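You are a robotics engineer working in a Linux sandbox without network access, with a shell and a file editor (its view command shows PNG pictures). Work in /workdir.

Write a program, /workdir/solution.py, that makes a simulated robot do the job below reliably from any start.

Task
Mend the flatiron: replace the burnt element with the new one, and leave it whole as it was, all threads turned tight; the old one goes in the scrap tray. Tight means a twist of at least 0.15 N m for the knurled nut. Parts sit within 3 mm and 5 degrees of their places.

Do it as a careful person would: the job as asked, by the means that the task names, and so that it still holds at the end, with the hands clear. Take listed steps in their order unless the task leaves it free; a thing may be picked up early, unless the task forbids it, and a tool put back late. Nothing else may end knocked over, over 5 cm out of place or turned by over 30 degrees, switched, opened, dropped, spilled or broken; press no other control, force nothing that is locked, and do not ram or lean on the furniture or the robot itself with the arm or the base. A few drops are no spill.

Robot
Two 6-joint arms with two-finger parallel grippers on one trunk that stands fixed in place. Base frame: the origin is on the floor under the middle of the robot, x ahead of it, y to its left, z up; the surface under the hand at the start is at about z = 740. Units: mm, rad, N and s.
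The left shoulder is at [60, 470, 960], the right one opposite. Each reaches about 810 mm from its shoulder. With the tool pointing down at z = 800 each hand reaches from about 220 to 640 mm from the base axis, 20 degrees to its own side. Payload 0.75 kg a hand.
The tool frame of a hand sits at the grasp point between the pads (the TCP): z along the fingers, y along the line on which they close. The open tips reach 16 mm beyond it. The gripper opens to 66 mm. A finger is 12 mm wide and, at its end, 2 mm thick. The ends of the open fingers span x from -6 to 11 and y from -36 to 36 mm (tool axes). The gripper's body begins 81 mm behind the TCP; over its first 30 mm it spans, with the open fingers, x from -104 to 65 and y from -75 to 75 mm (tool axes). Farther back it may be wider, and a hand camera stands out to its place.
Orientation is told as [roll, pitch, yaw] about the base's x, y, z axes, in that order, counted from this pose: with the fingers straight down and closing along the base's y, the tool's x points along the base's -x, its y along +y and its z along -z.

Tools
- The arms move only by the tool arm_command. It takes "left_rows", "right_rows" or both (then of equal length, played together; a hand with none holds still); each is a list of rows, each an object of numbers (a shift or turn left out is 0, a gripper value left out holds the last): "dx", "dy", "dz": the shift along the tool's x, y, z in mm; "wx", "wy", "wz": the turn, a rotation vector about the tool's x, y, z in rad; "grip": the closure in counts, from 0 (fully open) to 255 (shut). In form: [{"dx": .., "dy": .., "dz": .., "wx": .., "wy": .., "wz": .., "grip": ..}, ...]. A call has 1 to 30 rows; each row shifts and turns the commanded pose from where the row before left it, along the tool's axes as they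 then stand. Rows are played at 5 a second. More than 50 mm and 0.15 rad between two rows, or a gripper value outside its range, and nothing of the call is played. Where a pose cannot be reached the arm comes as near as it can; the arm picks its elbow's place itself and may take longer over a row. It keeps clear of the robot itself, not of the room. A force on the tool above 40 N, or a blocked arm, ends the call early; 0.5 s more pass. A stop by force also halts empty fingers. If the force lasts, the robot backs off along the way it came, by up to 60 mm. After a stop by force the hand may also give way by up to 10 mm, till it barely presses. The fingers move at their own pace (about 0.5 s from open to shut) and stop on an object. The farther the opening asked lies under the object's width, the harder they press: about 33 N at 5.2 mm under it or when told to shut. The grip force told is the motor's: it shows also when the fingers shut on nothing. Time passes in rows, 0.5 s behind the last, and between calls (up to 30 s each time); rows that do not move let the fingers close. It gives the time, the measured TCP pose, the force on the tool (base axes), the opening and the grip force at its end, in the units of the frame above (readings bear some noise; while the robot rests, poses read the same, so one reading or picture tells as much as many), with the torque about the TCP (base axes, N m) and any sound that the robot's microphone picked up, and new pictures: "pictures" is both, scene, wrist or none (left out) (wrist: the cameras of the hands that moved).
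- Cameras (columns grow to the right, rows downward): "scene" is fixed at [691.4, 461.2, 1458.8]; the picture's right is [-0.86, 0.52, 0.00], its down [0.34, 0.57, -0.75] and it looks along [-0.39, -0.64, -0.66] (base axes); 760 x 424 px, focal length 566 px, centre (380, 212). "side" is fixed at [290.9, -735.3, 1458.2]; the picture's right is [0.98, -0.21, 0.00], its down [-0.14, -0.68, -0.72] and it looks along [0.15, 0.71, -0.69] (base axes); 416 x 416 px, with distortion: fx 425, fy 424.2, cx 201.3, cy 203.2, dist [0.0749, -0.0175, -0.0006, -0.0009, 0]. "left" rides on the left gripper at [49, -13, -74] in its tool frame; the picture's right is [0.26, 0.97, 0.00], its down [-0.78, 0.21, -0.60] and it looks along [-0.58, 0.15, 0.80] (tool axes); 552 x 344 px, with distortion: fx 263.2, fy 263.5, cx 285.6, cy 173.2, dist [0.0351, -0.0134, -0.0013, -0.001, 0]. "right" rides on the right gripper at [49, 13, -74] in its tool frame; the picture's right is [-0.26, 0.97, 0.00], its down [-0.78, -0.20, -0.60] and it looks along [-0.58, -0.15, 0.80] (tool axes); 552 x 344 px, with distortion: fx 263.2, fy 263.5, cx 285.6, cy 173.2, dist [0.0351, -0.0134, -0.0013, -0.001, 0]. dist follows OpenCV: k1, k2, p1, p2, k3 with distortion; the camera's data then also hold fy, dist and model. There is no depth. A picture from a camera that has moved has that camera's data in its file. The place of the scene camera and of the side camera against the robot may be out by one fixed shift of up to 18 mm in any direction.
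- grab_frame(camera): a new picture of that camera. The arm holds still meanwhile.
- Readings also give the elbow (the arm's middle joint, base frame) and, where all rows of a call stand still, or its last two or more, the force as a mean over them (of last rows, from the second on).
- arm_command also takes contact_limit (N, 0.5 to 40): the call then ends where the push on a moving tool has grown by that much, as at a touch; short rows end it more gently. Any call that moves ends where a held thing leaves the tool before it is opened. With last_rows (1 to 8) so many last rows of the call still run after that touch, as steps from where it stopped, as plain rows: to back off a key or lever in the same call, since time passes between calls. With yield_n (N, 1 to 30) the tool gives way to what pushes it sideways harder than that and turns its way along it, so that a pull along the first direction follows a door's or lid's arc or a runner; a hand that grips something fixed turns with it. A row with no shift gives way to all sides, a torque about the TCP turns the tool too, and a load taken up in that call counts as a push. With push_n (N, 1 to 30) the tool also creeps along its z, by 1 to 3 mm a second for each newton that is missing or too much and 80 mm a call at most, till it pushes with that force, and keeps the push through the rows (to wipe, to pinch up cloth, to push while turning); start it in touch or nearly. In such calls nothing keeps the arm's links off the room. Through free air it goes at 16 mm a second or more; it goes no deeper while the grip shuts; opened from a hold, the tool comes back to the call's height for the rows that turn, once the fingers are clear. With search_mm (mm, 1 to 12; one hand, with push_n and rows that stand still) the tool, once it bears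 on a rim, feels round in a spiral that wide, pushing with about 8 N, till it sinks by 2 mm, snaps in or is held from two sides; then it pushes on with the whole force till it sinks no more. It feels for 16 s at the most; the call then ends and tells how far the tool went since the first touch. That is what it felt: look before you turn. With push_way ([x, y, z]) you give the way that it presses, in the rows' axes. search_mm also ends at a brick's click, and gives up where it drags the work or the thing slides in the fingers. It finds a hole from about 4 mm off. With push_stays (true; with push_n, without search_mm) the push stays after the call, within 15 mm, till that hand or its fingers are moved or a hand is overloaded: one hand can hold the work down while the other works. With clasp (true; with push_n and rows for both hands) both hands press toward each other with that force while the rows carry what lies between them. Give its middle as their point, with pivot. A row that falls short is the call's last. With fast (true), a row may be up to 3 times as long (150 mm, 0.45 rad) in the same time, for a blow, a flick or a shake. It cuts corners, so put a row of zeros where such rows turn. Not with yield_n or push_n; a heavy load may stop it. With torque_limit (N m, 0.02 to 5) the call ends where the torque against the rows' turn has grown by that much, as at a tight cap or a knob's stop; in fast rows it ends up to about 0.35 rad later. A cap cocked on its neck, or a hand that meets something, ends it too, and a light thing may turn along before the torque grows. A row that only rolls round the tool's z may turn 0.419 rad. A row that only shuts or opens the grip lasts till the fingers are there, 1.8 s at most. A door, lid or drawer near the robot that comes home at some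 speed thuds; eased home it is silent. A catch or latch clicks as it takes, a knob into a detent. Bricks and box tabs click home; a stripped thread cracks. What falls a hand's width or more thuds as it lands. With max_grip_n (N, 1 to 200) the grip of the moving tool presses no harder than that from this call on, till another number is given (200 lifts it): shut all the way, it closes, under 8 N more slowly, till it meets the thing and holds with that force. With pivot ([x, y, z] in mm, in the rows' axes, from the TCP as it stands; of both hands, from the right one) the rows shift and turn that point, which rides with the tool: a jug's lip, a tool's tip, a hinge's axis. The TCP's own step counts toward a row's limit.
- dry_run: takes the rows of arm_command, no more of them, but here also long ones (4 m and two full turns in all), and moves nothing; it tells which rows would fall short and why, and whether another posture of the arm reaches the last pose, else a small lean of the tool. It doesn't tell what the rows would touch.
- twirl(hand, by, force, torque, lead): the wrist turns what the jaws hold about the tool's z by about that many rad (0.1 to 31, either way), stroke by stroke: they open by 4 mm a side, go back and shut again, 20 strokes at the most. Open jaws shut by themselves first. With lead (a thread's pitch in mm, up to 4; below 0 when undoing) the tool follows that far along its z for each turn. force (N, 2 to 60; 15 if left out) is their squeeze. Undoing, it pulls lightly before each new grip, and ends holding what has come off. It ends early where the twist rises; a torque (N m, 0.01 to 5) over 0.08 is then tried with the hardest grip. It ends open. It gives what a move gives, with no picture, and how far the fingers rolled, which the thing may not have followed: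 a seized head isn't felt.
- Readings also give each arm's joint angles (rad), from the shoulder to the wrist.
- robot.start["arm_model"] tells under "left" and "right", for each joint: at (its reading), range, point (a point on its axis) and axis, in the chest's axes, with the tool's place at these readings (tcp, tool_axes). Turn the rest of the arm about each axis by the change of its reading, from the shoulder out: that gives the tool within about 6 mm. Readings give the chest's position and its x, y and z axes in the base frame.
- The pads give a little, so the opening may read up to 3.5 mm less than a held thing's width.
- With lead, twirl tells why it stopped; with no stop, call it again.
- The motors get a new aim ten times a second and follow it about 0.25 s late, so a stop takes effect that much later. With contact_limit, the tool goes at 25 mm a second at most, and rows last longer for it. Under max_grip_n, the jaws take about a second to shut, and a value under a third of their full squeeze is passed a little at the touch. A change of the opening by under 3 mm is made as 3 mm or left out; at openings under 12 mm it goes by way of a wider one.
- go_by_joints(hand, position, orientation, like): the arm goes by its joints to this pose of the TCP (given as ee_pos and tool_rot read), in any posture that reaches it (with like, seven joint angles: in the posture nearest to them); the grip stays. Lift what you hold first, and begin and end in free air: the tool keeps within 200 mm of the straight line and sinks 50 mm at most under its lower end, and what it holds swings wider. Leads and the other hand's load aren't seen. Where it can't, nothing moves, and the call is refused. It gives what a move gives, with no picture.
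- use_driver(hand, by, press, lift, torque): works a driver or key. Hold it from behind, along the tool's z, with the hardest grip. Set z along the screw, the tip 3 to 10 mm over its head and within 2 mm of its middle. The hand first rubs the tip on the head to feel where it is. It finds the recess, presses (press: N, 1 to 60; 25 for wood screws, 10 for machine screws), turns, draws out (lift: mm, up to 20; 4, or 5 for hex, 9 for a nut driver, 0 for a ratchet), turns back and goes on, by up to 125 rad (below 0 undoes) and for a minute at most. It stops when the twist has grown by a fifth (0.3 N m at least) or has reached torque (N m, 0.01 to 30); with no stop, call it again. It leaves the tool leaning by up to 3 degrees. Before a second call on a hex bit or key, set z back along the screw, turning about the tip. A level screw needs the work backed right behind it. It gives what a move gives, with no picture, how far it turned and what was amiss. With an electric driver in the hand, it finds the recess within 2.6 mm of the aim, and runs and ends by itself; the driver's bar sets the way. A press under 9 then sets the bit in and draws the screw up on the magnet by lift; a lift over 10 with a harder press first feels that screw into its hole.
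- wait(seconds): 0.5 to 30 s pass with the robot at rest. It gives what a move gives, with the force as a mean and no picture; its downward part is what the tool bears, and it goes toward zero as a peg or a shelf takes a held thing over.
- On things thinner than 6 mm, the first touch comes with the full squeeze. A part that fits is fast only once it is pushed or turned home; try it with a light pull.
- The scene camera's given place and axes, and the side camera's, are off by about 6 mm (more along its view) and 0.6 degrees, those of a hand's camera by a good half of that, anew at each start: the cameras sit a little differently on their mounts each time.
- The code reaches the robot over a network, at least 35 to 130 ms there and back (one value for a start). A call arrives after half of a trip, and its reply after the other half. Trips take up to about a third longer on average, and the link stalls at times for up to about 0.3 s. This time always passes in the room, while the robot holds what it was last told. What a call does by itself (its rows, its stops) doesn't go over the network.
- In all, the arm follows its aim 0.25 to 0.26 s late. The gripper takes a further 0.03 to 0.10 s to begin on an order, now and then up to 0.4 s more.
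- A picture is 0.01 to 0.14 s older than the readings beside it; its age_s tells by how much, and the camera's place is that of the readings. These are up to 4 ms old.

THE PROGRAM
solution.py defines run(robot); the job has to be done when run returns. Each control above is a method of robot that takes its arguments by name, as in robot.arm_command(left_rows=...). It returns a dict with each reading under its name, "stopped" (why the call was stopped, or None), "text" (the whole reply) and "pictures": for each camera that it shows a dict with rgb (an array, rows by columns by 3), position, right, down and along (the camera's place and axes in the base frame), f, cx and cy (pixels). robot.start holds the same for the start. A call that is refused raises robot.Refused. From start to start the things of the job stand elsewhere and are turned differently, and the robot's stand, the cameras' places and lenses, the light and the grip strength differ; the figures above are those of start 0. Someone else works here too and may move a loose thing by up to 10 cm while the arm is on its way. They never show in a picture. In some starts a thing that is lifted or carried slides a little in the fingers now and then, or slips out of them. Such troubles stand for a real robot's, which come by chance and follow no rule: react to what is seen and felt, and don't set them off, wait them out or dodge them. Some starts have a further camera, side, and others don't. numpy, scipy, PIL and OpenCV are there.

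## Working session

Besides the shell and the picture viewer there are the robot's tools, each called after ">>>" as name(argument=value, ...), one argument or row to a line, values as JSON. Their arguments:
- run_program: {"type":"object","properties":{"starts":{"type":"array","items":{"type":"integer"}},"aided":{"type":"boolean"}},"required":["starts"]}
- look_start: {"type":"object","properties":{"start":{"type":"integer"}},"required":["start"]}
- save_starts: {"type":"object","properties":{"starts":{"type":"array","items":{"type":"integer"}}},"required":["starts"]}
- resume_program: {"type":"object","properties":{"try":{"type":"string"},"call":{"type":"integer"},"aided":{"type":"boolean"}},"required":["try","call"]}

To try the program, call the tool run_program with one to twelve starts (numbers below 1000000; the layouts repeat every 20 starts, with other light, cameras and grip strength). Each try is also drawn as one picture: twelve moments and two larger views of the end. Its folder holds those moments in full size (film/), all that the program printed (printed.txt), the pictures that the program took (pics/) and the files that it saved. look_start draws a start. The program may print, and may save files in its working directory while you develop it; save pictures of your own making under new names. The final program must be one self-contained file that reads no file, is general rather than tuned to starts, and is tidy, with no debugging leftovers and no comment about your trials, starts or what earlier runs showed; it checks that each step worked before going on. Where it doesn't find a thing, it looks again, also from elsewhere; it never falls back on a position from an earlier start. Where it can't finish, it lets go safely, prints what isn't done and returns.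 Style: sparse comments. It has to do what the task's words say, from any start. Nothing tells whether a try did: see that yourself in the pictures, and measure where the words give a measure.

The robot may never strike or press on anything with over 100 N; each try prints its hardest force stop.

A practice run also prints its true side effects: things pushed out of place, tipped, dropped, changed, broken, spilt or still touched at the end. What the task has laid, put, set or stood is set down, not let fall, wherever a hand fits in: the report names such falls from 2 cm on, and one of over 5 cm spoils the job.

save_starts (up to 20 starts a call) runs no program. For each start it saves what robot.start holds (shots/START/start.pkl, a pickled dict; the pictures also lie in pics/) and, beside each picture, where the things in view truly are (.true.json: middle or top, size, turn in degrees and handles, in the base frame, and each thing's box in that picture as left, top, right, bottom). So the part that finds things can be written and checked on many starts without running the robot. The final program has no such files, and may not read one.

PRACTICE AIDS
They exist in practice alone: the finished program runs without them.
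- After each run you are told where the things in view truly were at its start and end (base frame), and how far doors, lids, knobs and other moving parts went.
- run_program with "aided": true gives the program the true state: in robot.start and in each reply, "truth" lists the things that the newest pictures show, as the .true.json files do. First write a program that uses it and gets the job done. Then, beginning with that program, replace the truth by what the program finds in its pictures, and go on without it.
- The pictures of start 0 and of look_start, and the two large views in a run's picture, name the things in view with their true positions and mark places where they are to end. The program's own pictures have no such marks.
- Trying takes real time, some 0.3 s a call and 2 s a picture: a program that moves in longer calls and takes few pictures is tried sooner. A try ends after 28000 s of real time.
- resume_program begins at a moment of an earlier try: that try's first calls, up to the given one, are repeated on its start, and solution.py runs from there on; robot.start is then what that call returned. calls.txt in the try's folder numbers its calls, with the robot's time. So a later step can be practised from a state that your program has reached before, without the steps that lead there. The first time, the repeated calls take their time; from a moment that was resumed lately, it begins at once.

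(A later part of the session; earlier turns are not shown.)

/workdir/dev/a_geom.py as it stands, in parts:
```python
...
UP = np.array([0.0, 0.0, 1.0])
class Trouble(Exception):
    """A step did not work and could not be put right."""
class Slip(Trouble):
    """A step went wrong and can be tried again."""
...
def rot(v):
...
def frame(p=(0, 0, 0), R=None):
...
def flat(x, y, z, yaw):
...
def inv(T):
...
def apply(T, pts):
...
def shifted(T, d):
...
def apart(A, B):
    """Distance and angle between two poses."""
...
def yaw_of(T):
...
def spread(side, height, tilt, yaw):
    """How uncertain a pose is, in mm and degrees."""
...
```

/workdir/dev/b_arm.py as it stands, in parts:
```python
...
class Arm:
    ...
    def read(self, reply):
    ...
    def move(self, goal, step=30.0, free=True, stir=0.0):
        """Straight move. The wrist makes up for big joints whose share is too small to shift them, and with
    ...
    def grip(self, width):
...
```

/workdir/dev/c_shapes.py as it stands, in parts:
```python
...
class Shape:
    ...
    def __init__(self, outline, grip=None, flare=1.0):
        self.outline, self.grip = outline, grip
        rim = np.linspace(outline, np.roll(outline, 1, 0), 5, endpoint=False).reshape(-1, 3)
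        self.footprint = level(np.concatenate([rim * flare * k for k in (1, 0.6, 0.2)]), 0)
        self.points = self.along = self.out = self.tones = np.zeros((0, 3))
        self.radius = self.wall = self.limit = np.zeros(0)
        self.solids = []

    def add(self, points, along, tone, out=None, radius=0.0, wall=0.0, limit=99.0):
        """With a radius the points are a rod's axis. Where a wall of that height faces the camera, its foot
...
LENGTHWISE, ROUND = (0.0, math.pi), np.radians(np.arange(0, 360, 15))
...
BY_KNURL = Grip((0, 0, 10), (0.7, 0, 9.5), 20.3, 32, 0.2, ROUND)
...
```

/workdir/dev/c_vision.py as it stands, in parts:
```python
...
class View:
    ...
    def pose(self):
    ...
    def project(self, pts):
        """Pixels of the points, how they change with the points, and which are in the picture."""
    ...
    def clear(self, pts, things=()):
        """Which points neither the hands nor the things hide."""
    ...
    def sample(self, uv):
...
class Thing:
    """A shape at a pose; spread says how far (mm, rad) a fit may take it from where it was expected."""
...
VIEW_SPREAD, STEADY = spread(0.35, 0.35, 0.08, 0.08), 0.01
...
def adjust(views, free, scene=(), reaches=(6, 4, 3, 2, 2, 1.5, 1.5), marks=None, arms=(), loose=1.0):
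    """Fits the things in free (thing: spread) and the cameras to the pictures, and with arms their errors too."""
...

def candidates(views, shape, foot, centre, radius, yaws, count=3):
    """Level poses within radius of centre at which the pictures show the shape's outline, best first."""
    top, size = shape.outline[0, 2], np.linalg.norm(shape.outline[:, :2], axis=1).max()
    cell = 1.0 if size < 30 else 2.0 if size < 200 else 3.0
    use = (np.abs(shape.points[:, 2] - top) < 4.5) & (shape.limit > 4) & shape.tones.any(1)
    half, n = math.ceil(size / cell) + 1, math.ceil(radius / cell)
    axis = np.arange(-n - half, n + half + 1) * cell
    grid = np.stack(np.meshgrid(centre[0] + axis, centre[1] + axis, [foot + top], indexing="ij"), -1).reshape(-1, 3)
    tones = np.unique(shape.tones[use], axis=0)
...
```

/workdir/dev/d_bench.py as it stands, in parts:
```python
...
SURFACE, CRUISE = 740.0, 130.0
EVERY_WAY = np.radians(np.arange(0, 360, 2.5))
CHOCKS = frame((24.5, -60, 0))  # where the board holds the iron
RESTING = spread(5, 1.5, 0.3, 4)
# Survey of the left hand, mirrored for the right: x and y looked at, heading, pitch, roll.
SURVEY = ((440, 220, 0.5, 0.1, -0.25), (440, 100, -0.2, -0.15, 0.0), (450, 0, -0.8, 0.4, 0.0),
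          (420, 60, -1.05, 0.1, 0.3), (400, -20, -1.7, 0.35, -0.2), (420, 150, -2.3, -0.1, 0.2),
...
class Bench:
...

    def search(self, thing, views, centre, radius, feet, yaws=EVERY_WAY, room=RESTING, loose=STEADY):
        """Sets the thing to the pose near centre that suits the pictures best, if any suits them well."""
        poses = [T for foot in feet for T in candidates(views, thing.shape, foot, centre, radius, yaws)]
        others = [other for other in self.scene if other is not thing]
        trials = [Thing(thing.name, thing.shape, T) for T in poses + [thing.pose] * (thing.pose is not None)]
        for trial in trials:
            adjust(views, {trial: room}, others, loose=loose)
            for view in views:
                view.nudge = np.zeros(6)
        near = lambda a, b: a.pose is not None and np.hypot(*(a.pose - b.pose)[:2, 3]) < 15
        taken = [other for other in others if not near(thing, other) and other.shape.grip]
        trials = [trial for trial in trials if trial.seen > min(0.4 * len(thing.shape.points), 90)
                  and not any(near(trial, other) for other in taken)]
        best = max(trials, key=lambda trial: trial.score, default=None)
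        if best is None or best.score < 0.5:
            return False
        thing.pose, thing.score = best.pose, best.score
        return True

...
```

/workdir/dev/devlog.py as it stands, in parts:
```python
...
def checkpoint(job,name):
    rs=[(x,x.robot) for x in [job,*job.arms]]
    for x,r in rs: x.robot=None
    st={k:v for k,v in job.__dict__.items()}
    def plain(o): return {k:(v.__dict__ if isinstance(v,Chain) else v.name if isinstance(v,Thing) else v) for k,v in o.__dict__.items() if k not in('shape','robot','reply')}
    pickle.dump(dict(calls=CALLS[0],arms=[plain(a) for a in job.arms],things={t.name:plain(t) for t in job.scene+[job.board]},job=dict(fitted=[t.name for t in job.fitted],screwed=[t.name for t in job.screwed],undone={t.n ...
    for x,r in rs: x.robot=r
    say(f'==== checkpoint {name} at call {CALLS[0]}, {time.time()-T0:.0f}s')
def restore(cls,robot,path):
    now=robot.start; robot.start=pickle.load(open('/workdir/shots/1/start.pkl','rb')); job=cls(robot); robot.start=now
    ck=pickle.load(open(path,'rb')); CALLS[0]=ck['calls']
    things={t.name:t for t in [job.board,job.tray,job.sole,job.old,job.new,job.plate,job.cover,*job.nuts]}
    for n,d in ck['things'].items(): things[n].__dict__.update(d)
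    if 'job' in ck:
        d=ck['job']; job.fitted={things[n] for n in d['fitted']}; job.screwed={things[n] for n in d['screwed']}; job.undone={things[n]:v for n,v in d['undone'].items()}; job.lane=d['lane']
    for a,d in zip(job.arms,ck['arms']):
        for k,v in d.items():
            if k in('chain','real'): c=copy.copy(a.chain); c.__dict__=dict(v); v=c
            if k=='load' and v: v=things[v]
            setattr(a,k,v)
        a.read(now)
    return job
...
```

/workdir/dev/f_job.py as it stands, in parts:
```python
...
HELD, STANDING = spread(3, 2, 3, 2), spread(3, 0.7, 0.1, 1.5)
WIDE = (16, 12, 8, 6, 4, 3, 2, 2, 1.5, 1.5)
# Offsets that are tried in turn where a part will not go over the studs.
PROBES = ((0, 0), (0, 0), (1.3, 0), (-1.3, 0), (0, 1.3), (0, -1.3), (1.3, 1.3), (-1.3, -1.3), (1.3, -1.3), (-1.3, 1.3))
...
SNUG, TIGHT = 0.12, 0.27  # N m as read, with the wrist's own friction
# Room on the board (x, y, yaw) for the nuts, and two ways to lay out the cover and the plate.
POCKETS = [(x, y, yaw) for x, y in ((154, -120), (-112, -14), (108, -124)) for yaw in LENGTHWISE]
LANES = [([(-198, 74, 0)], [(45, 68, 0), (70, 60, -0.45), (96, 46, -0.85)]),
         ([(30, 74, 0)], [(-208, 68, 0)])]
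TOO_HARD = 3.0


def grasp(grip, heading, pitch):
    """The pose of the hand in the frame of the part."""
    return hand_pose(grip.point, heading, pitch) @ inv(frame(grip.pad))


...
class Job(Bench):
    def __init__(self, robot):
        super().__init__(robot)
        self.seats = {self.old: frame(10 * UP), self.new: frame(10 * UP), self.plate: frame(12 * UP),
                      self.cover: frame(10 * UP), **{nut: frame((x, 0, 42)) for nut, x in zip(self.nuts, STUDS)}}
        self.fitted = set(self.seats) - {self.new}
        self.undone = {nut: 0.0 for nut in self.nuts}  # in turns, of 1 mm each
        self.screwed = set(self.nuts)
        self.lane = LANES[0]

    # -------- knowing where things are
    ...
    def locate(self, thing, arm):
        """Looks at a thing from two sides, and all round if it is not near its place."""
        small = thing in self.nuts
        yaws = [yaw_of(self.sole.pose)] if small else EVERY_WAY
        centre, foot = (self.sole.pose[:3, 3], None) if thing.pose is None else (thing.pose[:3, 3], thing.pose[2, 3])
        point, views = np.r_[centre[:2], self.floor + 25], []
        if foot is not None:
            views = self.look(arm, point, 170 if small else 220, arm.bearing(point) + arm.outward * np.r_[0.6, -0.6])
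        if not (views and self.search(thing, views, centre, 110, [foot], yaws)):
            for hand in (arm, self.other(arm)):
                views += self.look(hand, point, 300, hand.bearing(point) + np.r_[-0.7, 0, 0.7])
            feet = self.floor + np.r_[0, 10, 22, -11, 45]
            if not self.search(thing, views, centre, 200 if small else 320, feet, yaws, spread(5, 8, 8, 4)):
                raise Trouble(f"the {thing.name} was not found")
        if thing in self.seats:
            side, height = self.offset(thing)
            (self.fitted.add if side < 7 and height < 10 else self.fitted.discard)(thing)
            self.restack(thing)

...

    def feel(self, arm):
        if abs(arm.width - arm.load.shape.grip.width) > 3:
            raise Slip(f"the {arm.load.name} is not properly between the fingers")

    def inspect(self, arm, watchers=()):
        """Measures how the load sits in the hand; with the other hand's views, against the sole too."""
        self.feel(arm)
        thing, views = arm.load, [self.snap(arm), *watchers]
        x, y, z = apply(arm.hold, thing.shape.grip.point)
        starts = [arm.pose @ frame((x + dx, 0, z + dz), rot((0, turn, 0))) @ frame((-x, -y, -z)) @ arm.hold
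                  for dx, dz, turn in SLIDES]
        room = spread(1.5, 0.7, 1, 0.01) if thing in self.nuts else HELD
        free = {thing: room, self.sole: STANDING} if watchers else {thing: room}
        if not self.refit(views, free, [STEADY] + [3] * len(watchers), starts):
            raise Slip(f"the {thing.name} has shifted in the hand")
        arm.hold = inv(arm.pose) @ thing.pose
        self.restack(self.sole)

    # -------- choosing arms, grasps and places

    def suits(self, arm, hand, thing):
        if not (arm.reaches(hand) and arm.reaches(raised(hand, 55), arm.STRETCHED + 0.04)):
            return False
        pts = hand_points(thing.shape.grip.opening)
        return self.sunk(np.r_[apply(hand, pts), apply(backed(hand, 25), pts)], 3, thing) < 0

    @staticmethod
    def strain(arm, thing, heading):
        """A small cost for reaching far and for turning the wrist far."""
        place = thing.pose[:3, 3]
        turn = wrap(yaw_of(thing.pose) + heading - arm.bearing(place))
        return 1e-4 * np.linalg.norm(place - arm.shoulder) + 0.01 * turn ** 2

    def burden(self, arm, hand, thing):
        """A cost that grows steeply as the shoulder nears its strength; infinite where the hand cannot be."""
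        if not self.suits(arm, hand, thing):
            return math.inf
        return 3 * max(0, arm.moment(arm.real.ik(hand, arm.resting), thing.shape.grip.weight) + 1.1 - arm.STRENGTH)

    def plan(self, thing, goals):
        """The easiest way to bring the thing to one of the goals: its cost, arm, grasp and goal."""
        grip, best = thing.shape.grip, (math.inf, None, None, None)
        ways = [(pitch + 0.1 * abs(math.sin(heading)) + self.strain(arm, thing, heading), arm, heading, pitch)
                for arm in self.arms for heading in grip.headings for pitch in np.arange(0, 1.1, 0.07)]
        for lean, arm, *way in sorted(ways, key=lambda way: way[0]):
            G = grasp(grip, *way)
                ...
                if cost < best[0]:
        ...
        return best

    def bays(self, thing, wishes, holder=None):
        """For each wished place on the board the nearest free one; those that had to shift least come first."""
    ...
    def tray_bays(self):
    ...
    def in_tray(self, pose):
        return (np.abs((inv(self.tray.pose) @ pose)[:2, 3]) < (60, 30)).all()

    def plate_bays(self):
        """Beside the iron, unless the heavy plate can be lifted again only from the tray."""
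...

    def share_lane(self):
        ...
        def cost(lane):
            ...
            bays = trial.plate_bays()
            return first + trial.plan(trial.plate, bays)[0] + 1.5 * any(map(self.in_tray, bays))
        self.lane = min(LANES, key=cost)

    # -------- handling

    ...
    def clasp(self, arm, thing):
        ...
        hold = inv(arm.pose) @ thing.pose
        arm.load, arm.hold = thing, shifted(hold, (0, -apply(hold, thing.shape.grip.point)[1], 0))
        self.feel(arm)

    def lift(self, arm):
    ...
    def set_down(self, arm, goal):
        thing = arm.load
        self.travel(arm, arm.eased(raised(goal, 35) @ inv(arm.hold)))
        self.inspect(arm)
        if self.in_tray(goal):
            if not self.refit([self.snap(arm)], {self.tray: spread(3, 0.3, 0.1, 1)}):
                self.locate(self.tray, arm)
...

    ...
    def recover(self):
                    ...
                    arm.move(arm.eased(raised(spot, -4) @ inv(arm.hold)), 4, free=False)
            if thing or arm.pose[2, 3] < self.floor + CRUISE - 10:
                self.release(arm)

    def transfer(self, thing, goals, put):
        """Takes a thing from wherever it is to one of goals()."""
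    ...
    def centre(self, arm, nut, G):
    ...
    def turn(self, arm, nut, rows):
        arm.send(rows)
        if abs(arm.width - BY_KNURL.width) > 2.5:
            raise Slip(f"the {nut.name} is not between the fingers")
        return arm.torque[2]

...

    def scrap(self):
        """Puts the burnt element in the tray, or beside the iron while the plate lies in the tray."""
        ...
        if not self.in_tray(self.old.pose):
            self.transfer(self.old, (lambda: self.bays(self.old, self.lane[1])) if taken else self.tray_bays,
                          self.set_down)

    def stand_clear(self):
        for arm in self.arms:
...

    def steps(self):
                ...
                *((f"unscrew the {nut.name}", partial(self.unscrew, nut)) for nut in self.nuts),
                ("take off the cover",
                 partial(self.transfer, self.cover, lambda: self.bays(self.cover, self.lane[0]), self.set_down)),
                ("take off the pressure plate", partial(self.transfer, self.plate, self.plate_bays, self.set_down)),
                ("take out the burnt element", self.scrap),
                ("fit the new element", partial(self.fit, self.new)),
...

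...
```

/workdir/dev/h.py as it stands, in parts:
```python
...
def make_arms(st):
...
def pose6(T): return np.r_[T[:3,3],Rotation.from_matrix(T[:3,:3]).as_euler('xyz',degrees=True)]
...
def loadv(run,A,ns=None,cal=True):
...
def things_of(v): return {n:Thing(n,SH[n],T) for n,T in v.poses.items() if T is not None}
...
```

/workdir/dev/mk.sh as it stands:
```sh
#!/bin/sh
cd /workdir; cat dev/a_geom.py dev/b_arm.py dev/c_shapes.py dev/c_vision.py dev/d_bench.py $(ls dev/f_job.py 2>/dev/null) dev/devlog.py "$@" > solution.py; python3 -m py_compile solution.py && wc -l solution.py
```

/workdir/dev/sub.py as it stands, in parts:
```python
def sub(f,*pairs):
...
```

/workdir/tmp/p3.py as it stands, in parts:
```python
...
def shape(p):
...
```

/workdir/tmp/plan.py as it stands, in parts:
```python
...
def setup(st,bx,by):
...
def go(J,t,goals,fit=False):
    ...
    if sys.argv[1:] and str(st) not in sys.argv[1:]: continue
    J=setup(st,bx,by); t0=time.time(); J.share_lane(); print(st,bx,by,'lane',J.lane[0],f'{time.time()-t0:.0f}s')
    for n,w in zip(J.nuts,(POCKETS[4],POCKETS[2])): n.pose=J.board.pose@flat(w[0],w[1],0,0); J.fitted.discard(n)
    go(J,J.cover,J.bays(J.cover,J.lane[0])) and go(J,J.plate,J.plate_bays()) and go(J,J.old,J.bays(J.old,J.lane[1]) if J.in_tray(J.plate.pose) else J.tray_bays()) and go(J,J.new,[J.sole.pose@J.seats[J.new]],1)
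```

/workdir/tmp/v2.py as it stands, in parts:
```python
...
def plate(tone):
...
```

View /workdir/tmp/a.png

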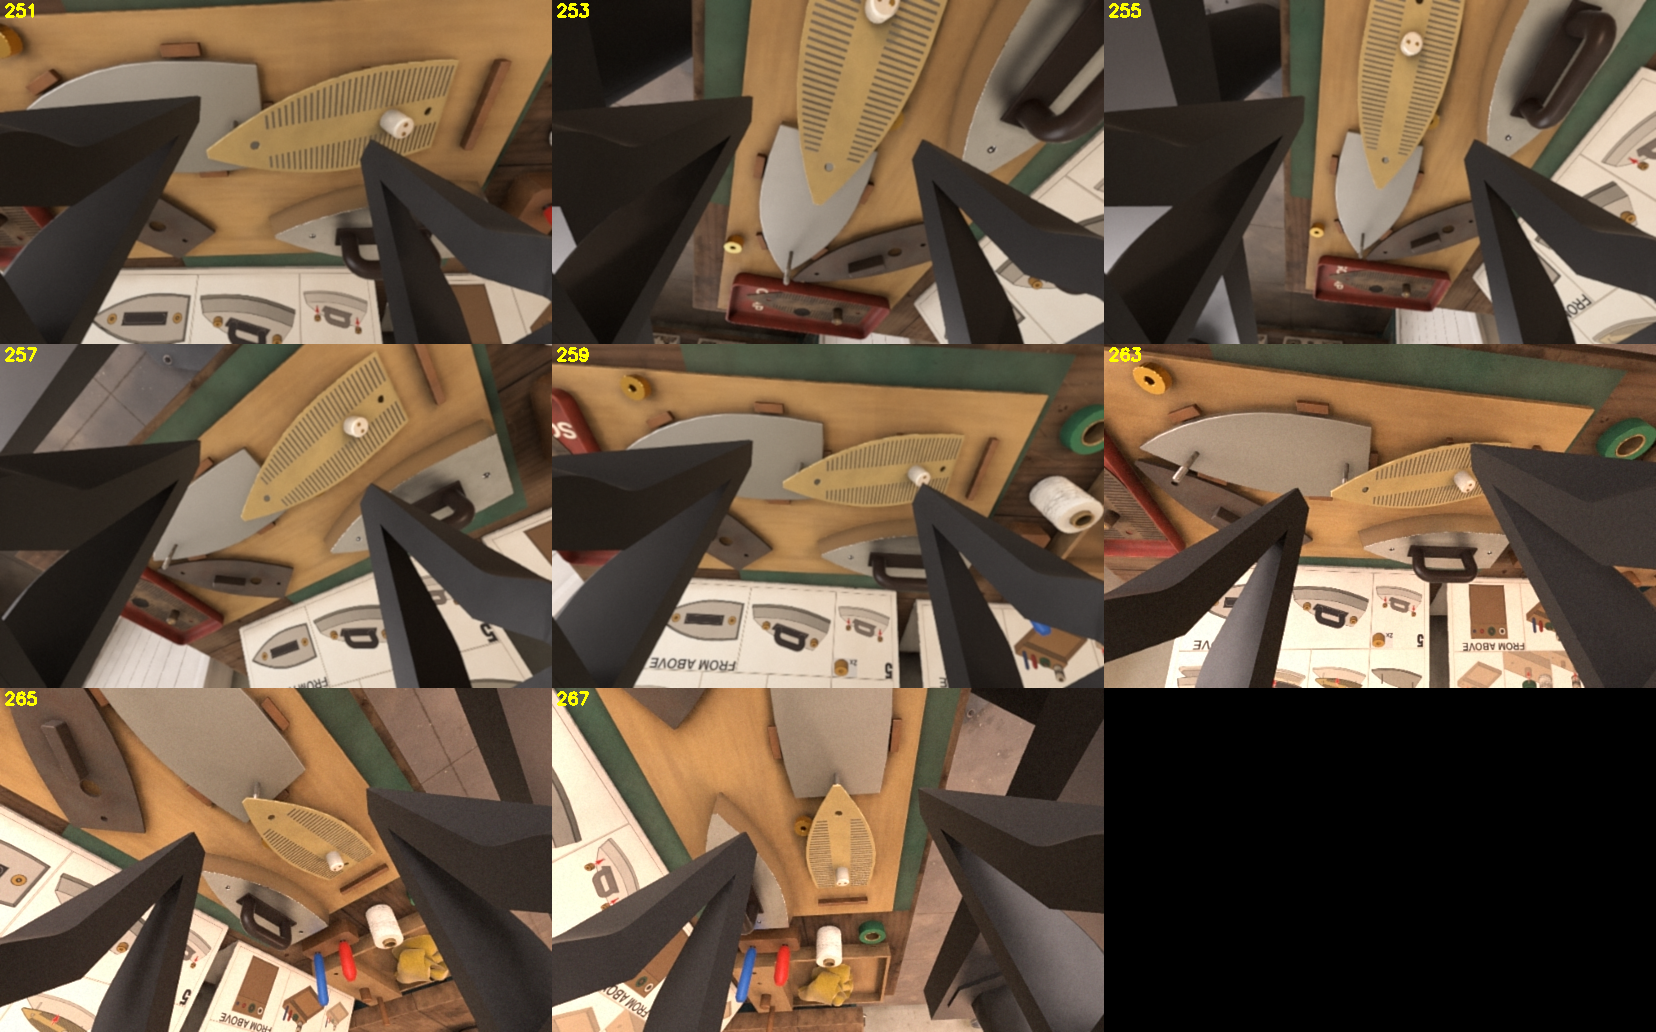

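```bash
cd /workdir && cat dev/sub.py; grep -h "  search" runs/02[56]*/log.txt | awk '{n=$2; if($3!~/^\[/) n=$2"_"$3; for(i=1;i<=NF;i++) if($i=="moved") print n, $(i-1), ($0~/False/?"F":"T")}' | sort | awk '{a[$1]=a[$1]" "$2($3=="F"?"F":"")} END{for(k in a) print k":"a[k]}'
```

```text
def sub(f,*pairs):
    f='/workdir/dev/'+f; s=open(f).read()
    for a,b in zip(pairs[::2],pairs[1::2]):
        if isinstance(a,tuple):
            i=s.index(a[0]); j=s.index(a[1],i); s=s[:i]+b+s[j:]
        else:
            assert s.count(a)==1,(f,a,s.count(a)); s=s.replace(a,b)
    open(f,'w').write(s)
pressure_plate: 0.38F 0.38F 0.52 0.64 0.74 0.82 0.85 0.87 0.89 0.91 0.94 0.94 0.96 0.99
burnt_element: 0.84 0.87 0.88 0.88 0.9 0.93 0.94
board: 0.54 0.55 0.61 0.62 0.63 0.64 0.65 0.66 0.68 0.7 0.71 0.73 0.74 0.74 0.74 0.77
new_element: 0.66 0.71 0.74F 0.75F 0.75F 0.78 0.79 0.79 0.85 0.85 0.86 0.86 0.89 0.9 0.91 0.91 0.91 0.92 0.92 0.93 0.93 0.93 0.95 0.96 0.96 0.99
rear_nut: 0.74 0.79 0.84 0.9
front_nut: 0.88 0.9 0.91
cover: 0F 0F 0F 0.08F 0.1F 0.15F 0.16F 0.16F 0.17F 0.19F 0.23F 0.62 0.65 0.66 0.68 0.69 0.7 0.72 0.72 0.74 0.76 0.76 0.77 0.78 0.78 0.78 0.78 0.79 0.79 0.79 0.8 0.8 0.8 0.8 0.81 0.82 0.82 0.82 0.82 0.83 0.83 0.83 0.83 0.83 0.83 0.83 0.84 0.84 0.84 0.84 0.84 0.84 0.85 0.85 0.85 0.85 0.85 0.86 0.86 0.86 0.86 0.86 0.86 0.86 0.87 0.87 0.87 0.87 0.87 0.87 0.87 0.87 0.87 0.88 0.88 0.88 0.88 0.88 0.88 0.88 0.89 0.89 0.89 0.89 0.89 0.89 0.89 0.9 0.9 0.9 0.9 0.9 0.9 0.9 0.9 0.9 0.9 0.9 0.9 0.91 0.91 0.91 0.91 0.91 0.91 0.91 0.91 0.91 0.91 0.91 0.92 0.92 0.92 0.92 0.92 0.92 0.92 0.92 0.92 0.92 0.93 0.93 0.93 0.93 0.93 0.93 0.93 0.93 0.94 0.94 0.94 0.94 0.94 0.94 0.95 0.95 0.95 0.95 0.95 0.95 0.95 0.95 0.95 0.96 0.96 0.96 0.96 0.96 0.96 0.97 0.97 0.97 0.98F 0.98 0.98 0.99
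scrap_tray: 0F 0F 0.58 0.68 0.7 0.7 0.71 0.76 0.8 0.81 0.81 0.82 0.82 0.85 0.86 0.87 0.87 0.89
```

```bash
cd /workdir && cp -r dev dev_bak1 && python3 - <<'E'
exec(open('dev/sub.py').read())
s=open('dev/c_vision.py').read()
i=s.index('def candidates(')
s=s[:i]+'''def contour(shape):
    """Points on the shape's outline, their outward directions, its tones, and which tone each point has."""
    use = (np.abs(shape.points[:, 2] - shape.outline[0, 2]) < 4.5) & (shape.limit > 4) & shape.tones.any(1)
    tones, kinds = np.unique(shape.tones[use], axis=0, return_inverse=True)
    return shape.points[use], shape.out[use], tones, kinds.ravel()


def evidence(views, tones, centre, axis, z):
    """For each tone, a map of the way in which the pictures show edges of that tone at height z."""
    grid = np.stack(np.meshgrid(centre[0] + axis, centre[1] + axis, [z], indexing="ij"), -1).reshape(-1, 3)
    field, weight = np.zeros((len(tones), len(axis), len(axis), 2), np.float32), 0.5
    for view in views:
        uv, _, ok = view.project(grid)
        ok[ok] = view.clear(grid[ok])
        ok = ndimage.binary_erosion(ok.reshape(len(axis), -1), iterations=3)
        plan = cv2.GaussianBlur(view.sample(uv.reshape(len(axis), -1, 2)), (0, 0), 0.9)
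        for f, tone in zip(field, tones):
            slope = np.stack(np.gradient(plan @ tone), -1)
            f -= slope / (np.linalg.norm(slope, axis=2, keepdims=True) + 0.025) * ok[..., None]
        weight = weight + ok[..., None]
    return (field / weight).astype(np.float32)


def lying(views, shape, centre, radius, foot, yaws, count=3):
    """Level poses within radius of centre at which the pictures show the shape's outline, best first."""
    pts, out, tones, kinds = contour(shape)
    cell = 1.0 if shape.size < 30 else 2.0 if shape.size < 200 else 3.0
    half, n = math.ceil(shape.size / cell) + 1, math.ceil(radius / cell)
    field = evidence(views, tones, centre, np.arange(-n - half, n + half + 1) * cell, foot + shape.outline[0, 2])
    scores = np.zeros((len(yaws), 2 * n + 1, 2 * n + 1), np.float32)
    for score, yaw in zip(scores, yaws):
        R = rot((0, 0, yaw))
        for kind, f in enumerate(field):
            template = np.zeros((2 * half + 1, 2 * half + 1, 2), np.float32)
            cells = np.round(pts[kinds == kind] @ R[:2].T / cell).astype(int) + half
            np.add.at(template, tuple(cells.T), out[kinds == kind] @ R[:2].T)
            score += cv2.matchTemplate(f, template, cv2.TM_CCORR)
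    best, poses = scores.max(0), []
    for _ in range(count):
        i, j = np.unravel_index(best.argmax(), best.shape)
        yaw = yaws[scores[:, i, j].argmax()]
        poses.append(flat(centre[0] + (i - n) * cell, centre[1] + (j - n) * cell, foot, yaw))
        best[max(0, i - 6):i + 7, max(0, j - 6):j + 7] = -np.inf
    return poses


def leaning(views, shape, centre, radius, floor, yaws, count=12):
    """The same for poses that are tilted or raised, as after a fall, on a grid of 4 mm."""
    pts, out, tones, kinds = contour(shape)
    half, n, rise = math.ceil(shape.size / 4) + 4, math.ceil(radius / 4), 18
    axis = np.arange(-n - half, n + half + 0.5, 0.5) * 4
    field = np.stack([evidence(views, tones, centre, axis, floor + 4 * k) for k in range(rise + 28)], 3)
    field = np.moveaxis(ndimage.gaussian_filter(field, (0, 0.8, 0.8, 0, 0))[:, ::2, ::2], 4, 1).copy()
    found, few = [], slice(None, None, math.ceil(len(pts) / 60))
    for yaw, pitch, roll in itertools.product(yaws, np.arange(-0.5, 0.51, 0.1), np.arange(-1, 1.01, 0.2)):
        R = rot((0, 0, yaw)) @ rot((0, pitch, 0)) @ rot((roll, 0, 0))
        turned = pts[few] @ R.T
        low = turned[:, 2].min()
        cells = np.round((turned - UP * low) / 4).astype(int) + [half, half, 0]
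        if cells[:, 2].max() < 28:
            score = sum(a * f[0, i:i + 2 * n + 1, j:j + 2 * n + 1, k:k + rise]
                        + b * f[1, i:i + 2 * n + 1, j:j + 2 * n + 1, k:k + rise]
                        for (i, j, k), (a, b), f in
                        zip(cells, (out[few] @ R[:2].T).tolist(), (field[kind] for kind in kinds[few])))
            at = 4 * (np.array(np.unravel_index(score.argmax(), score.shape)) - [n, n, 0])
            found.append((score.max(), frame(at + np.r_[centre[:2], floor - low], R)))
    poses = []
    for _, T in sorted(found, key=lambda f: -f[0]):
        if len(poses) < count and all(apart(T, P) @ np.r_[1, 80] > 20 for P in poses):
            poses.append(T)
    return poses
'''
open('dev/c_vision.py','w').write(s)
sub('c_shapes.py',"        self.outline, self.grip = outline, grip\n","        self.outline, self.grip = outline, grip\n        self.size = np.linalg.norm(outline[:, :2], axis=1).max()\n")
E
cat > tmp/s2.py <<'E'
exec(open('/workdir/dev/h.py').read())
A=make_arms(226); V=loadv('026_start226',A,range(249,300)); S=things_of(V[0]); t=S['new element']
for vs in (V[:2],V):
    t0=time.time(); P=leaning(vs,t.shape,t.pose[:3,3],90,754,yaw_of(t.pose)+np.arange(-.7,.71,.07)); print(time.time()-t0)
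    oth=[x for x in S.values() if x is not t and x.name!='board']
    for T in P:
        x=Thing('n',t.shape,T); adjust(vs,{x:spread(5,5,6,4)},oth,WIDE[2:],loose=STEADY)
        for v in vs: v.nudge=np.zeros(6)
        print(pose6(T).round(),pose6(x.pose).round(1),round(x.score,2),x.seen)
E
python3 tmp/s2.py
```

```text
12.424402952194214
[352.   4. 792.  -0.   0. -90.] [351.2   7.1 794.6   1.3   1.5 -89.2] 0.24 561.0
[ 356.   52.  838.   -0.   17. -102.] [ 356.    51.7  837.8    0.4   16.5 -101. ] 0.14 552.0
[352. 144. 789.  -0.  -6. -86.] [352.9 145.7 788.4  -1.9  -6.7 -85.2] 0.33 548.0
[352.  12. 797. -11.   0. -90.] [351.5  11.8 796.6  -2.7   0.7 -89.1] 0.21 574.0
[356. 144. 780.  -0. -17. -90.] [355.1 145.2 781.    0.2 -16.8 -89.5] 0.77 554.0
[356.   4. 808. -23.  11. -86.] [356.2   3.6 806.3 -20.4  12.  -84.1] 0.17 519.0
[ 352.   48.  829.   11.   17. -102.] [ 350.7   48.6  830.7   13.7   17.3 -101.5] 0.14 595.0
[336.  12. 823.  -0.  11. -86.] [333.6  12.  823.8   3.7  10.  -89.1] 0.22 568.0
[352.  44. 836.   0.  23. -94.] [353.1  45.3 837.6   1.   22.8 -93.3] 0.1 575.0
[348.   8. 793.  11.   0. -90.] [350.5   7.3 793.9   5.    0.7 -89.8] 0.22 565.0
[344.   4. 798.  23.   6. -90.] [346.6   1.7 794.3  18.8   5.1 -91.1] 0.17 554.0
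[352.  36. 844.  23.  11. -90.] [351.6  36.6 845.1  22.2  11.8 -90.2] 0.12 590.0
31.642586946487427
[356. 144. 780.  -0. -17. -90.] [355.1 145.3 781.4   0.  -16.9 -89.6] 0.76 2014.0
[356. 152. 782.  11. -11. -90.] [354.5 149.9 784.1   4.8 -11.6 -88.7] 0.27 2026.0
[356. 152. 777.  -0.  -6. -82.] [355.1 151.2 781.1   0.5  -8.3 -84.2] 0.24 1934.0
[356. 136. 784.  -0.   0. -82.] [356.  138.8 783.2  -3.6  -3.1 -82.6] 0.26 2023.0
[352. 168. 775.  -0. -11. -94.] [352.5 170.1 777.    3.3 -13.7 -95.3] 0.26 1904.0
[352. 152. 794.  23. -11. -90.] [352.1 153.1 794.1  21.9 -12.  -89.7] 0.28 2062.0
[ 312.  164.  761.   11.    0. -106.] [ 313.3  164.4  760.    15.     0.8 -106.1] 0.12 1873.0
[356. 164. 765.  -0.  -6. -90.] [355.7 165.1 767.8  -1.5  -6.  -89.4] 0.21 1801.0
[356. 164. 780.  -0. -17. -86.] [356.6 163.5 778.6  -4.2 -15.1 -84.4] 0.33 1906.0
[ 348.   12.  760.   -0.    0. -102.] [ 346.6   13.6  763.5    2.1   -0.3 -100.9] 0.18 1815.0
[352. 164. 787.  11. -17. -98.] [352.8 165.  783.3  11.4 -14.1 -94.5] 0.27 1954.0
[348.   4. 781.  11.  -6. -90.] [347.7   4.  782.2  13.2  -7.6 -90.8] 0.15 1911.0
```

```bash
cd /workdir && python3 - <<'E'
exec(open('dev/sub.py').read())
sub('d_bench.py',
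'''    def search(self, thing, views, centre, radius, feet, yaws=EVERY_WAY, room=RESTING, loose=STEADY):''',
'''    def search(self, thing, views, centre, radius, feet, yaws=EVERY_WAY, room=RESTING, loose=STEADY, finder=lying):''',
'''for T in candidates(views, thing.shape, foot, centre, radius, yaws)]''','''for T in finder(views, thing.shape, centre, radius, foot, yaws)]''',
'''adjust(views, {trial: room}, others, loose=loose)''','''adjust(views, {trial: room}, others, WIDE[2:], loose=loose)''',
'''RESTING = spread(5, 1.5, 0.3, 4)
''','''RESTING = spread(5, 1.5, 0.3, 4)
WIDE = (16, 12, 8, 6, 4, 3, 2, 2, 1.5, 1.5)
''')
sub('f_job.py',
'''WIDE = (16, 12, 8, 6, 4, 3, 2, 2, 1.5, 1.5)
''','',
('            feet = self.floor + np.r_[0, 10, 22, -11, 45]','        if thing in self.seats:'),
'''            seek = partial(self.search, thing, views, centre, room=spread(5, 8, 8, 4))
            fallen = [] if small or foot is None else [(90, yaw_of(thing.pose) + np.arange(-0.7, 0.71, 0.07)),
                                                       (140, EVERY_WAY[::2])]
            if not (seek(200 if small else 320, self.floor + np.r_[0, 10, 22, -11, 45], yaws)
                    or any(seek(radius, [self.floor], turns, finder=leaning) for radius, turns in fallen)):
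                raise Trouble(f"the {thing.name} was not found")
''',
'''LANES = [([(-198, 74, 0)], [(45, 68, 0), (70, 60, -0.45), (96, 46, -0.85)]),
         ([(30, 74, 0)], [(-208, 68, 0)])]
''','''BY_TRAY = [(45, 68, 0), (70, 60, -0.45), (96, 46, -0.85)]
LANES = [([(-198, 74, 0)], BY_TRAY), ([(30, 74, 0), *BY_TRAY[1:]], [(-208, 68, 0)])]
''',
'''ways = [(pitch + 0.1 * abs''','''ways = [(pitch + pitch ** 2 + 0.1 * abs''',
'''+ 1.5 * any(map''','''+ 0.7 * any(map''',
'''            self.transfer(self.old, (lambda: self.bays(self.old, self.lane[1])) if taken else self.tray_bays,
                          self.set_down)
''','''            self.transfer(self.old, partial(self.bays, self.old, INTERIM) if taken else self.tray_bays, self.set_down)
''',
'''TOO_HARD = 3.0
''','''INTERIM = [*BY_TRAY, (-90, 70, math.pi)]
TOO_HARD = 3.0
''',
'''        arm.load, arm.hold = thing, shifted(hold, (0, -apply(hold, thing.shape.grip.point)[1], 0))
        self.feel(arm)
''','''        self.feel(arm, thing)
        arm.load, arm.hold = thing, shifted(hold, (0, -apply(hold, thing.shape.grip.point)[1], 0))
''',
('    def feel(self, arm):','    def inspect('),
'''    @staticmethod
    def feel(arm, thing=None):
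        thing = thing or arm.load
        if abs(arm.width - thing.shape.grip.width) > 3:
            raise Slip(f"the {thing.name} is not properly between the fingers")

''',
'''        if abs(arm.width - BY_KNURL.width) > 2.5:
            raise Slip(f"the {nut.name} is not between the fingers")
''','''        self.feel(arm, nut)
''',
'''            thing = arm.load
            if thing in self.fitted and thing not in self.nuts:
                arm.move(self.sole.pose @ self.seats[thing] @ inv(arm.hold), 5, free=False)
            elif thing and abs(arm.width - thing.shape.grip.width) < 3 and thing not in self.fitted:
''','''            thing = arm.load if arm.width > 6 else None
            if thing in self.fitted and thing not in self.nuts:
                arm.move(self.sole.pose @ self.seats[thing] @ inv(arm.hold), 5, free=False)
            elif thing and thing not in self.fitted:
''',
'''            if thing or arm.pose[2, 3] < self.floor + CRUISE - 10:''','''            if arm.load or arm.pose[2, 3] < self.floor + CRUISE - 10:''')
s=open('tmp/plan.py').read()
s=s.replace("go(J,J.old,J.bays(J.old,J.lane[1]) if J.in_tray(J.plate.pose) else J.tray_bays()) and go(J,J.new,[J.sole.pose@J.seats[J.new]],1)","go(J,J.old,J.bays(J.old,INTERIM) if J.in_tray(J.plate.pose) else J.tray_bays()) and go(J,J.new,[J.sole.pose@J.seats[J.new]],1) and go(J,J.plate,[J.sole.pose@J.seats[J.plate]],1) and (J.in_tray(J.old.pose) or go(J,J.old,J.tray_bays())) and go(J,J.cover,[J.sole.pose@J.seats[J.cover]],1)")
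open('tmp/plan.py','w').write(s)
E
(python3 tmp/plan.py 0 1 5 7 > tmp/p1.txt &  python3 tmp/plan.py 9 12 15 > tmp/p2.txt; wait); cat tmp/p1.txt tmp/p2.txt
```

```text
0 420 -100 lane [(30, 74, 0), (70, 60, -0.45), (96, 46, -0.85)] 1s
    cover    0.05 r pitch 0 M 8.8 10.8 to [30. 74.  0.]
    pressure 0.05 r pitch 0 M 10.0 8.5 to [243.  10. -90.]
    burnt element NONE 1
1 420 0 lane [(-198, 74, 0)] 1s
    cover    0.14 l pitch 4 M 11.2 9.9 to [-198.   74.    0.]
    pressure 0.65 r pitch 20 M 11.0 11.3 to [ 90.  46. -49.]
    burnt el 0.06 r pitch 0 M 10.0 8.2 to [243.  10. -90.]
    new elem 0.05 l pitch 0 M 6.4 9.5 to [ 24. -60.   0.]
    pressure 0.65 r pitch 20 M 11.3 11.0 to [ 24. -60.   0.]
    cover    0.14 l pitch 4 M 9.9 11.2 to [ 24. -60.   0.]
5 520 0 lane [(-198, 74, 0)] 2s
    cover    1.26 l pitch 40 M 11.2 11.2 to [-198.   74.    0.]
    pressure 3.59 r pitch 36 M 12.1 10.1 to [243.  10. -90.]
    burnt el 0.66 r pitch 24 M 10.2 10.7 to [ 90.  46. -49.]
    new elem 0.22 l pitch 8 M 7.7 10.3 to [ 24. -60.   0.]
    pressure 3.58 r pitch 36 M 10.1 12.1 to [ 24. -60.   0.]
    burnt el 0.66 r pitch 24 M 10.7 8.8 to [243.  10. -90.]
    cover    1.27 l pitch 40 M 11.2 11.2 to [ 24. -60.   0.]
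7 420 50 lane [(30, 74, 0), (70, 60, -0.45), (96, 46, -0.85)] 2s
    cover    0.66 r pitch 24 M 10.3 11.2 to [ 52.  54. -26.]
    pressure 0.47 l pitch 16 M 11.3 10.3 to [-208.   68.    0.]
    burnt el 0.25 r pitch 8 M 10.4 7.4 to [243. -10.  90.]
    new elem 0.05 l pitch 0 M 5.9 8.8 to [ 24. -60.   0.]
    pressure 0.47 l pitch 16 M 10.3 11.3 to [ 24. -60.   0.]
    cover    0.66 r pitch 24 M 11.2 10.3 to [ 24. -60.   0.]
9 470 0 lane [(-198, 74, 0)] 2s
    cover    0.54 l pitch 20 M 11.1 10.4 to [-198.   74.    0.]
    pressure 2.07 r pitch 32 M 11.4 11.6 to [ 90.  46. -49.]
    burnt el 0.14 r pitch 4 M 10.3 8.8 to [243.  10. -90.]
    new elem 0.06 l pitch 0 M 7.1 10.1 to [ 24. -60.   0.]
    pressure 2.07 r pitch 32 M 11.6 11.4 to [ 24. -60.   0.]
    cover    0.54 l pitch 20 M 10.4 11.1 to [ 24. -60.   0.]
12 520 -100 lane [(30, 74, 0), (70, 60, -0.45), (96, 46, -0.85)] 1s
    cover    0.42 r pitch 16 M 9.8 11.2 to [ 52.  54. -26.]
    pressure 0.32 r pitch 12 M 11.2 10.1 to [243.  10. -90.]
    burnt element NONE 1
15 470 -50 lane [(30, 74, 0), (70, 60, -0.45), (96, 46, -0.85)] 1s
    cover    0.22 r pitch 8 M 9.9 11.2 to [ 52.  54. -26.]
    pressure 0.32 r pitch 12 M 11.2 9.5 to [243.  10. -90.]
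    burnt element NONE 1
```

```bash
cd /workdir && python3 - <<'E'
exec(open('dev/sub.py').read())
sub('f_job.py',
('# Room on the board (x, y, yaw) for the nuts','\n\ndef grasp('),
'''# Room on the board (x, y, yaw) for the nuts and, beside the iron, for the big parts.
POCKETS = [(x, y, yaw) for x, y in ((154, -120), (-112, -14), (108, -124)) for yaw in LENGTHWISE]
LANE = [(-204, 72, 0), (-135, 72, 0), (36, 72, 0), (66, 58, -0.45), (96, 46, -0.85)]
''',
'''        self.lane = LANES[0]
''','''        self.parking = {}
''',
('    def plate_bays(self):','    # -------- handling'),
'''    def imagine(self, thing, spots):
        """Supposes the thing at each spot to which it can be brought, and gives the cost of that."""
        before = thing.pose
        for cost, spot in [(self.plan(thing, [spot])[0], spot) for spot in spots]:
            if cost < math.inf:
                thing.pose = spot
                yield cost
        thing.pose = before

    def share_lane(self):
        """Chooses where the parts wait. Where the heavy plate is best left in the tray, the burnt element waits too."""
        options, poses = [], lambda *things: {thing: thing.pose for thing in things}
        for cover in self.imagine(self.cover, self.bays(self.cover, LANE)):
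            for plate in self.imagine(self.plate, self.bays(self.plate, LANE)):
                options.append((cover + plate, poses(self.cover, self.plate)))
            for plate in self.imagine(self.plate, self.tray_bays()):
                for old in self.imagine(self.old, self.bays(self.old, LANE)):
                    parking, self.plate.pose = poses(self.cover, self.plate, self.old), None
                    options.append((cover + plate + old + self.plan(self.old, self.tray_bays())[0] + 0.5, parking))
                    self.plate.pose = parking[self.plate]
        if not options:
            raise Trouble("there is no room for the parts within reach")
        self.parking = min(options, key=lambda option: option[0])[1]

    def places(self, thing):
        """The chosen place for a part to wait in, or any other if that can no longer be used."""
        chosen = self.parking.get(thing, thing.pose)
        T = inv(self.board.pose) @ chosen
        spots = self.tray_bays() if self.in_tray(chosen) else self.bays(thing, [(*T[:2, 3], yaw_of(T))])
        return spots if self.plan(thing, spots)[1] else self.bays(thing, LANE)

''',
'''        return (np.abs((inv(self.tray.pose) @ pose)[:2, 3]) < (60, 30)).all()''','''        return (np.abs((inv(self.tray.pose) @ pose)[:2, 3]) < (60, 30)).all()''',
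('    def scrap(self):','    def stand_clear'),
'''    def park(self, part):
        self.transfer(part, partial(self.places, part), self.set_down)

    def scrap(self):
        """Puts the burnt element in the tray, or beside the iron while the plate lies in the tray."""
        if self.in_tray(self.plate.pose):
            self.park(self.old)
        elif not self.in_tray(self.old.pose):
            self.transfer(self.old, self.tray_bays, self.set_down)

''',
('                ("take off the cover",','                ("take out the burnt'),
'''                ("take off the cover", partial(self.park, self.cover)),
                ("take off the pressure plate", partial(self.park, self.plate)),
''')
sub('devlog.py',"lane=job.lane","parking={t.name:v for t,v in job.parking.items()}","job.lane=d['lane']","job.parking={things[n]:v for n,v in d.get('parking',{}).items()}")
s=open('tmp/plan.py').read()
i=s.index("    J=setup(st,bx,by)")
s=s[:i]+'''    J=setup(st,bx,by); t0=time.time(); J.share_lane(); print(st,bx,by,f'{time.time()-t0:.0f}s')
    for n,w in zip(J.nuts,(POCKETS[4],POCKETS[2])): n.pose=J.board.pose@flat(w[0],w[1],0,0); J.fitted.discard(n)
    go(J,J.cover,J.places(J.cover)) and go(J,J.plate,J.places(J.plate)) and go(J,J.old,J.places(J.old) if J.in_tray(J.plate.pose) else J.tray_bays()) and go(J,J.new,[J.sole.pose@J.seats[J.new]],1) and go(J,J.plate,[J.sole.pose@J.seats[J.plate]],1) and (J.in_tray(J.old.pose) or go(J,J.old,J.tray_bays())) and go(J,J.cover,[J.sole.pose@J.seats[J.cover]],1)
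'''
open('tmp/plan.py','w').write(s)
E
(python3 tmp/plan.py 0 1 5 7 > tmp/p1.txt &  python3 tmp/plan.py 9 12 15 > tmp/p2.txt; wait); cat tmp/p1.txt tmp/p2.txt
```

```text
0 420 -100 13s
    cover    2.02 l pitch 52 M 11.3 10.8 to [-135.   72.    0.]
    pressure 0.05 r pitch 0 M 10.0 10.8 to [ 90.  46. -49.]
    burnt el 0.05 r pitch 0 M 8.5 7.5 to [243.  10. -90.]
    new elem 0.41 l pitch 16 M 7.1 10.4 to [ 24. -60.   0.]
    pressure 0.05 r pitch 0 M 10.8 10.0 to [ 24. -60.   0.]
    cover    2.02 l pitch 52 M 10.8 11.3 to [ 24. -60.   0.]
1 420 0 13s
    cover    0.14 l pitch 4 M 11.2 10.6 to [-135.   72.    0.]
    pressure 0.65 r pitch 20 M 11.0 11.3 to [ 90.  46. -49.]
    burnt el 0.06 r pitch 0 M 10.0 8.2 to [243.  10. -90.]
    new elem 0.05 l pitch 0 M 6.4 9.5 to [ 24. -60.   0.]
    pressure 0.65 r pitch 20 M 11.3 11.0 to [ 24. -60.   0.]
    cover    0.14 l pitch 4 M 10.6 11.2 to [ 24. -60.   0.]
5 520 0 14s
    cover    1.26 l pitch 40 M 11.2 11.1 to [-198.   72.    0.]
    pressure 4.39 r pitch 36 M 12.1 12.3 to [ 90.  46. -49.]
    burnt el 0.37 r pitch 12 M 10.4 8.5 to [243. -10.  90.]
    new elem 0.22 l pitch 8 M 7.7 10.3 to [ 24. -60.   0.]
    pressure 4.39 r pitch 36 M 12.3 12.1 to [ 24. -60.   0.]
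    cover    1.27 l pitch 40 M 11.1 11.2 to [ 24. -60.   0.]
7 420 50 16s
    cover    0.63 r pitch 20 M 10.5 11.3 to [ 54.  52. -26.]
    pressure 0.47 l pitch 16 M 11.3 10.4 to [-204.   72.    0.]
    burnt el 0.25 r pitch 8 M 10.4 7.4 to [243. -10.  90.]
    new elem 0.05 l pitch 0 M 5.9 8.8 to [ 24. -60.   0.]
    pressure 0.47 l pitch 16 M 10.4 11.3 to [ 24. -60.   0.]
    cover    0.64 r pitch 20 M 11.3 10.5 to [ 24. -60.   0.]
9 470 0 19s
    cover    0.54 l pitch 20 M 11.1 11.0 to [-135.   72.    0.]
    pressure 2.07 r pitch 32 M 11.4 11.6 to [ 90.  46. -49.]
    burnt el 0.14 r pitch 4 M 10.3 8.8 to [243.  10. -90.]
    new elem 0.06 l pitch 0 M 7.1 10.1 to [ 24. -60.   0.]
    pressure 2.07 r pitch 32 M 11.6 11.4 to [ 24. -60.   0.]
    cover    0.54 l pitch 20 M 11.0 11.1 to [ 24. -60.   0.]
12 520 -100 24s
    cover    5.47 l pitch 56 M 12.4 11.8 to [-198.   72.    0.]
    pressure 1.21 r pitch 32 M 10.8 11.3 to [ 90.  46. -49.]
    burnt el 0.06 r pitch 0 M 9.7 9.2 to [243.  10. -90.]
    new elem 0.96 l pitch 32 M 7.9 10.6 to [ 24. -60.   0.]
    pressure 1.21 r pitch 32 M 11.3 10.8 to [ 24. -60.   0.]
    cover    5.47 l pitch 56 M 11.8 12.4 to [ 24. -60.   0.]
15 470 -50 19s
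    cover    1.43 l pitch 44 M 11.2 11.1 to [-135.   72.    0.]
    pressure 0.73 r pitch 24 M 10.8 11.3 to [ 90.  46. -49.]
    burnt el 0.06 r pitch 0 M 9.8 8.6 to [243.  10. -90.]
    new elem 0.26 l pitch 8 M 7.3 10.4 to [ 24. -60.   0.]
    pressure 0.73 r pitch 24 M 11.3 10.8 to [ 24. -60.   0.]
    cover    1.44 l pitch 44 M 11.1 11.2 to [ 24. -60.   0.]
```

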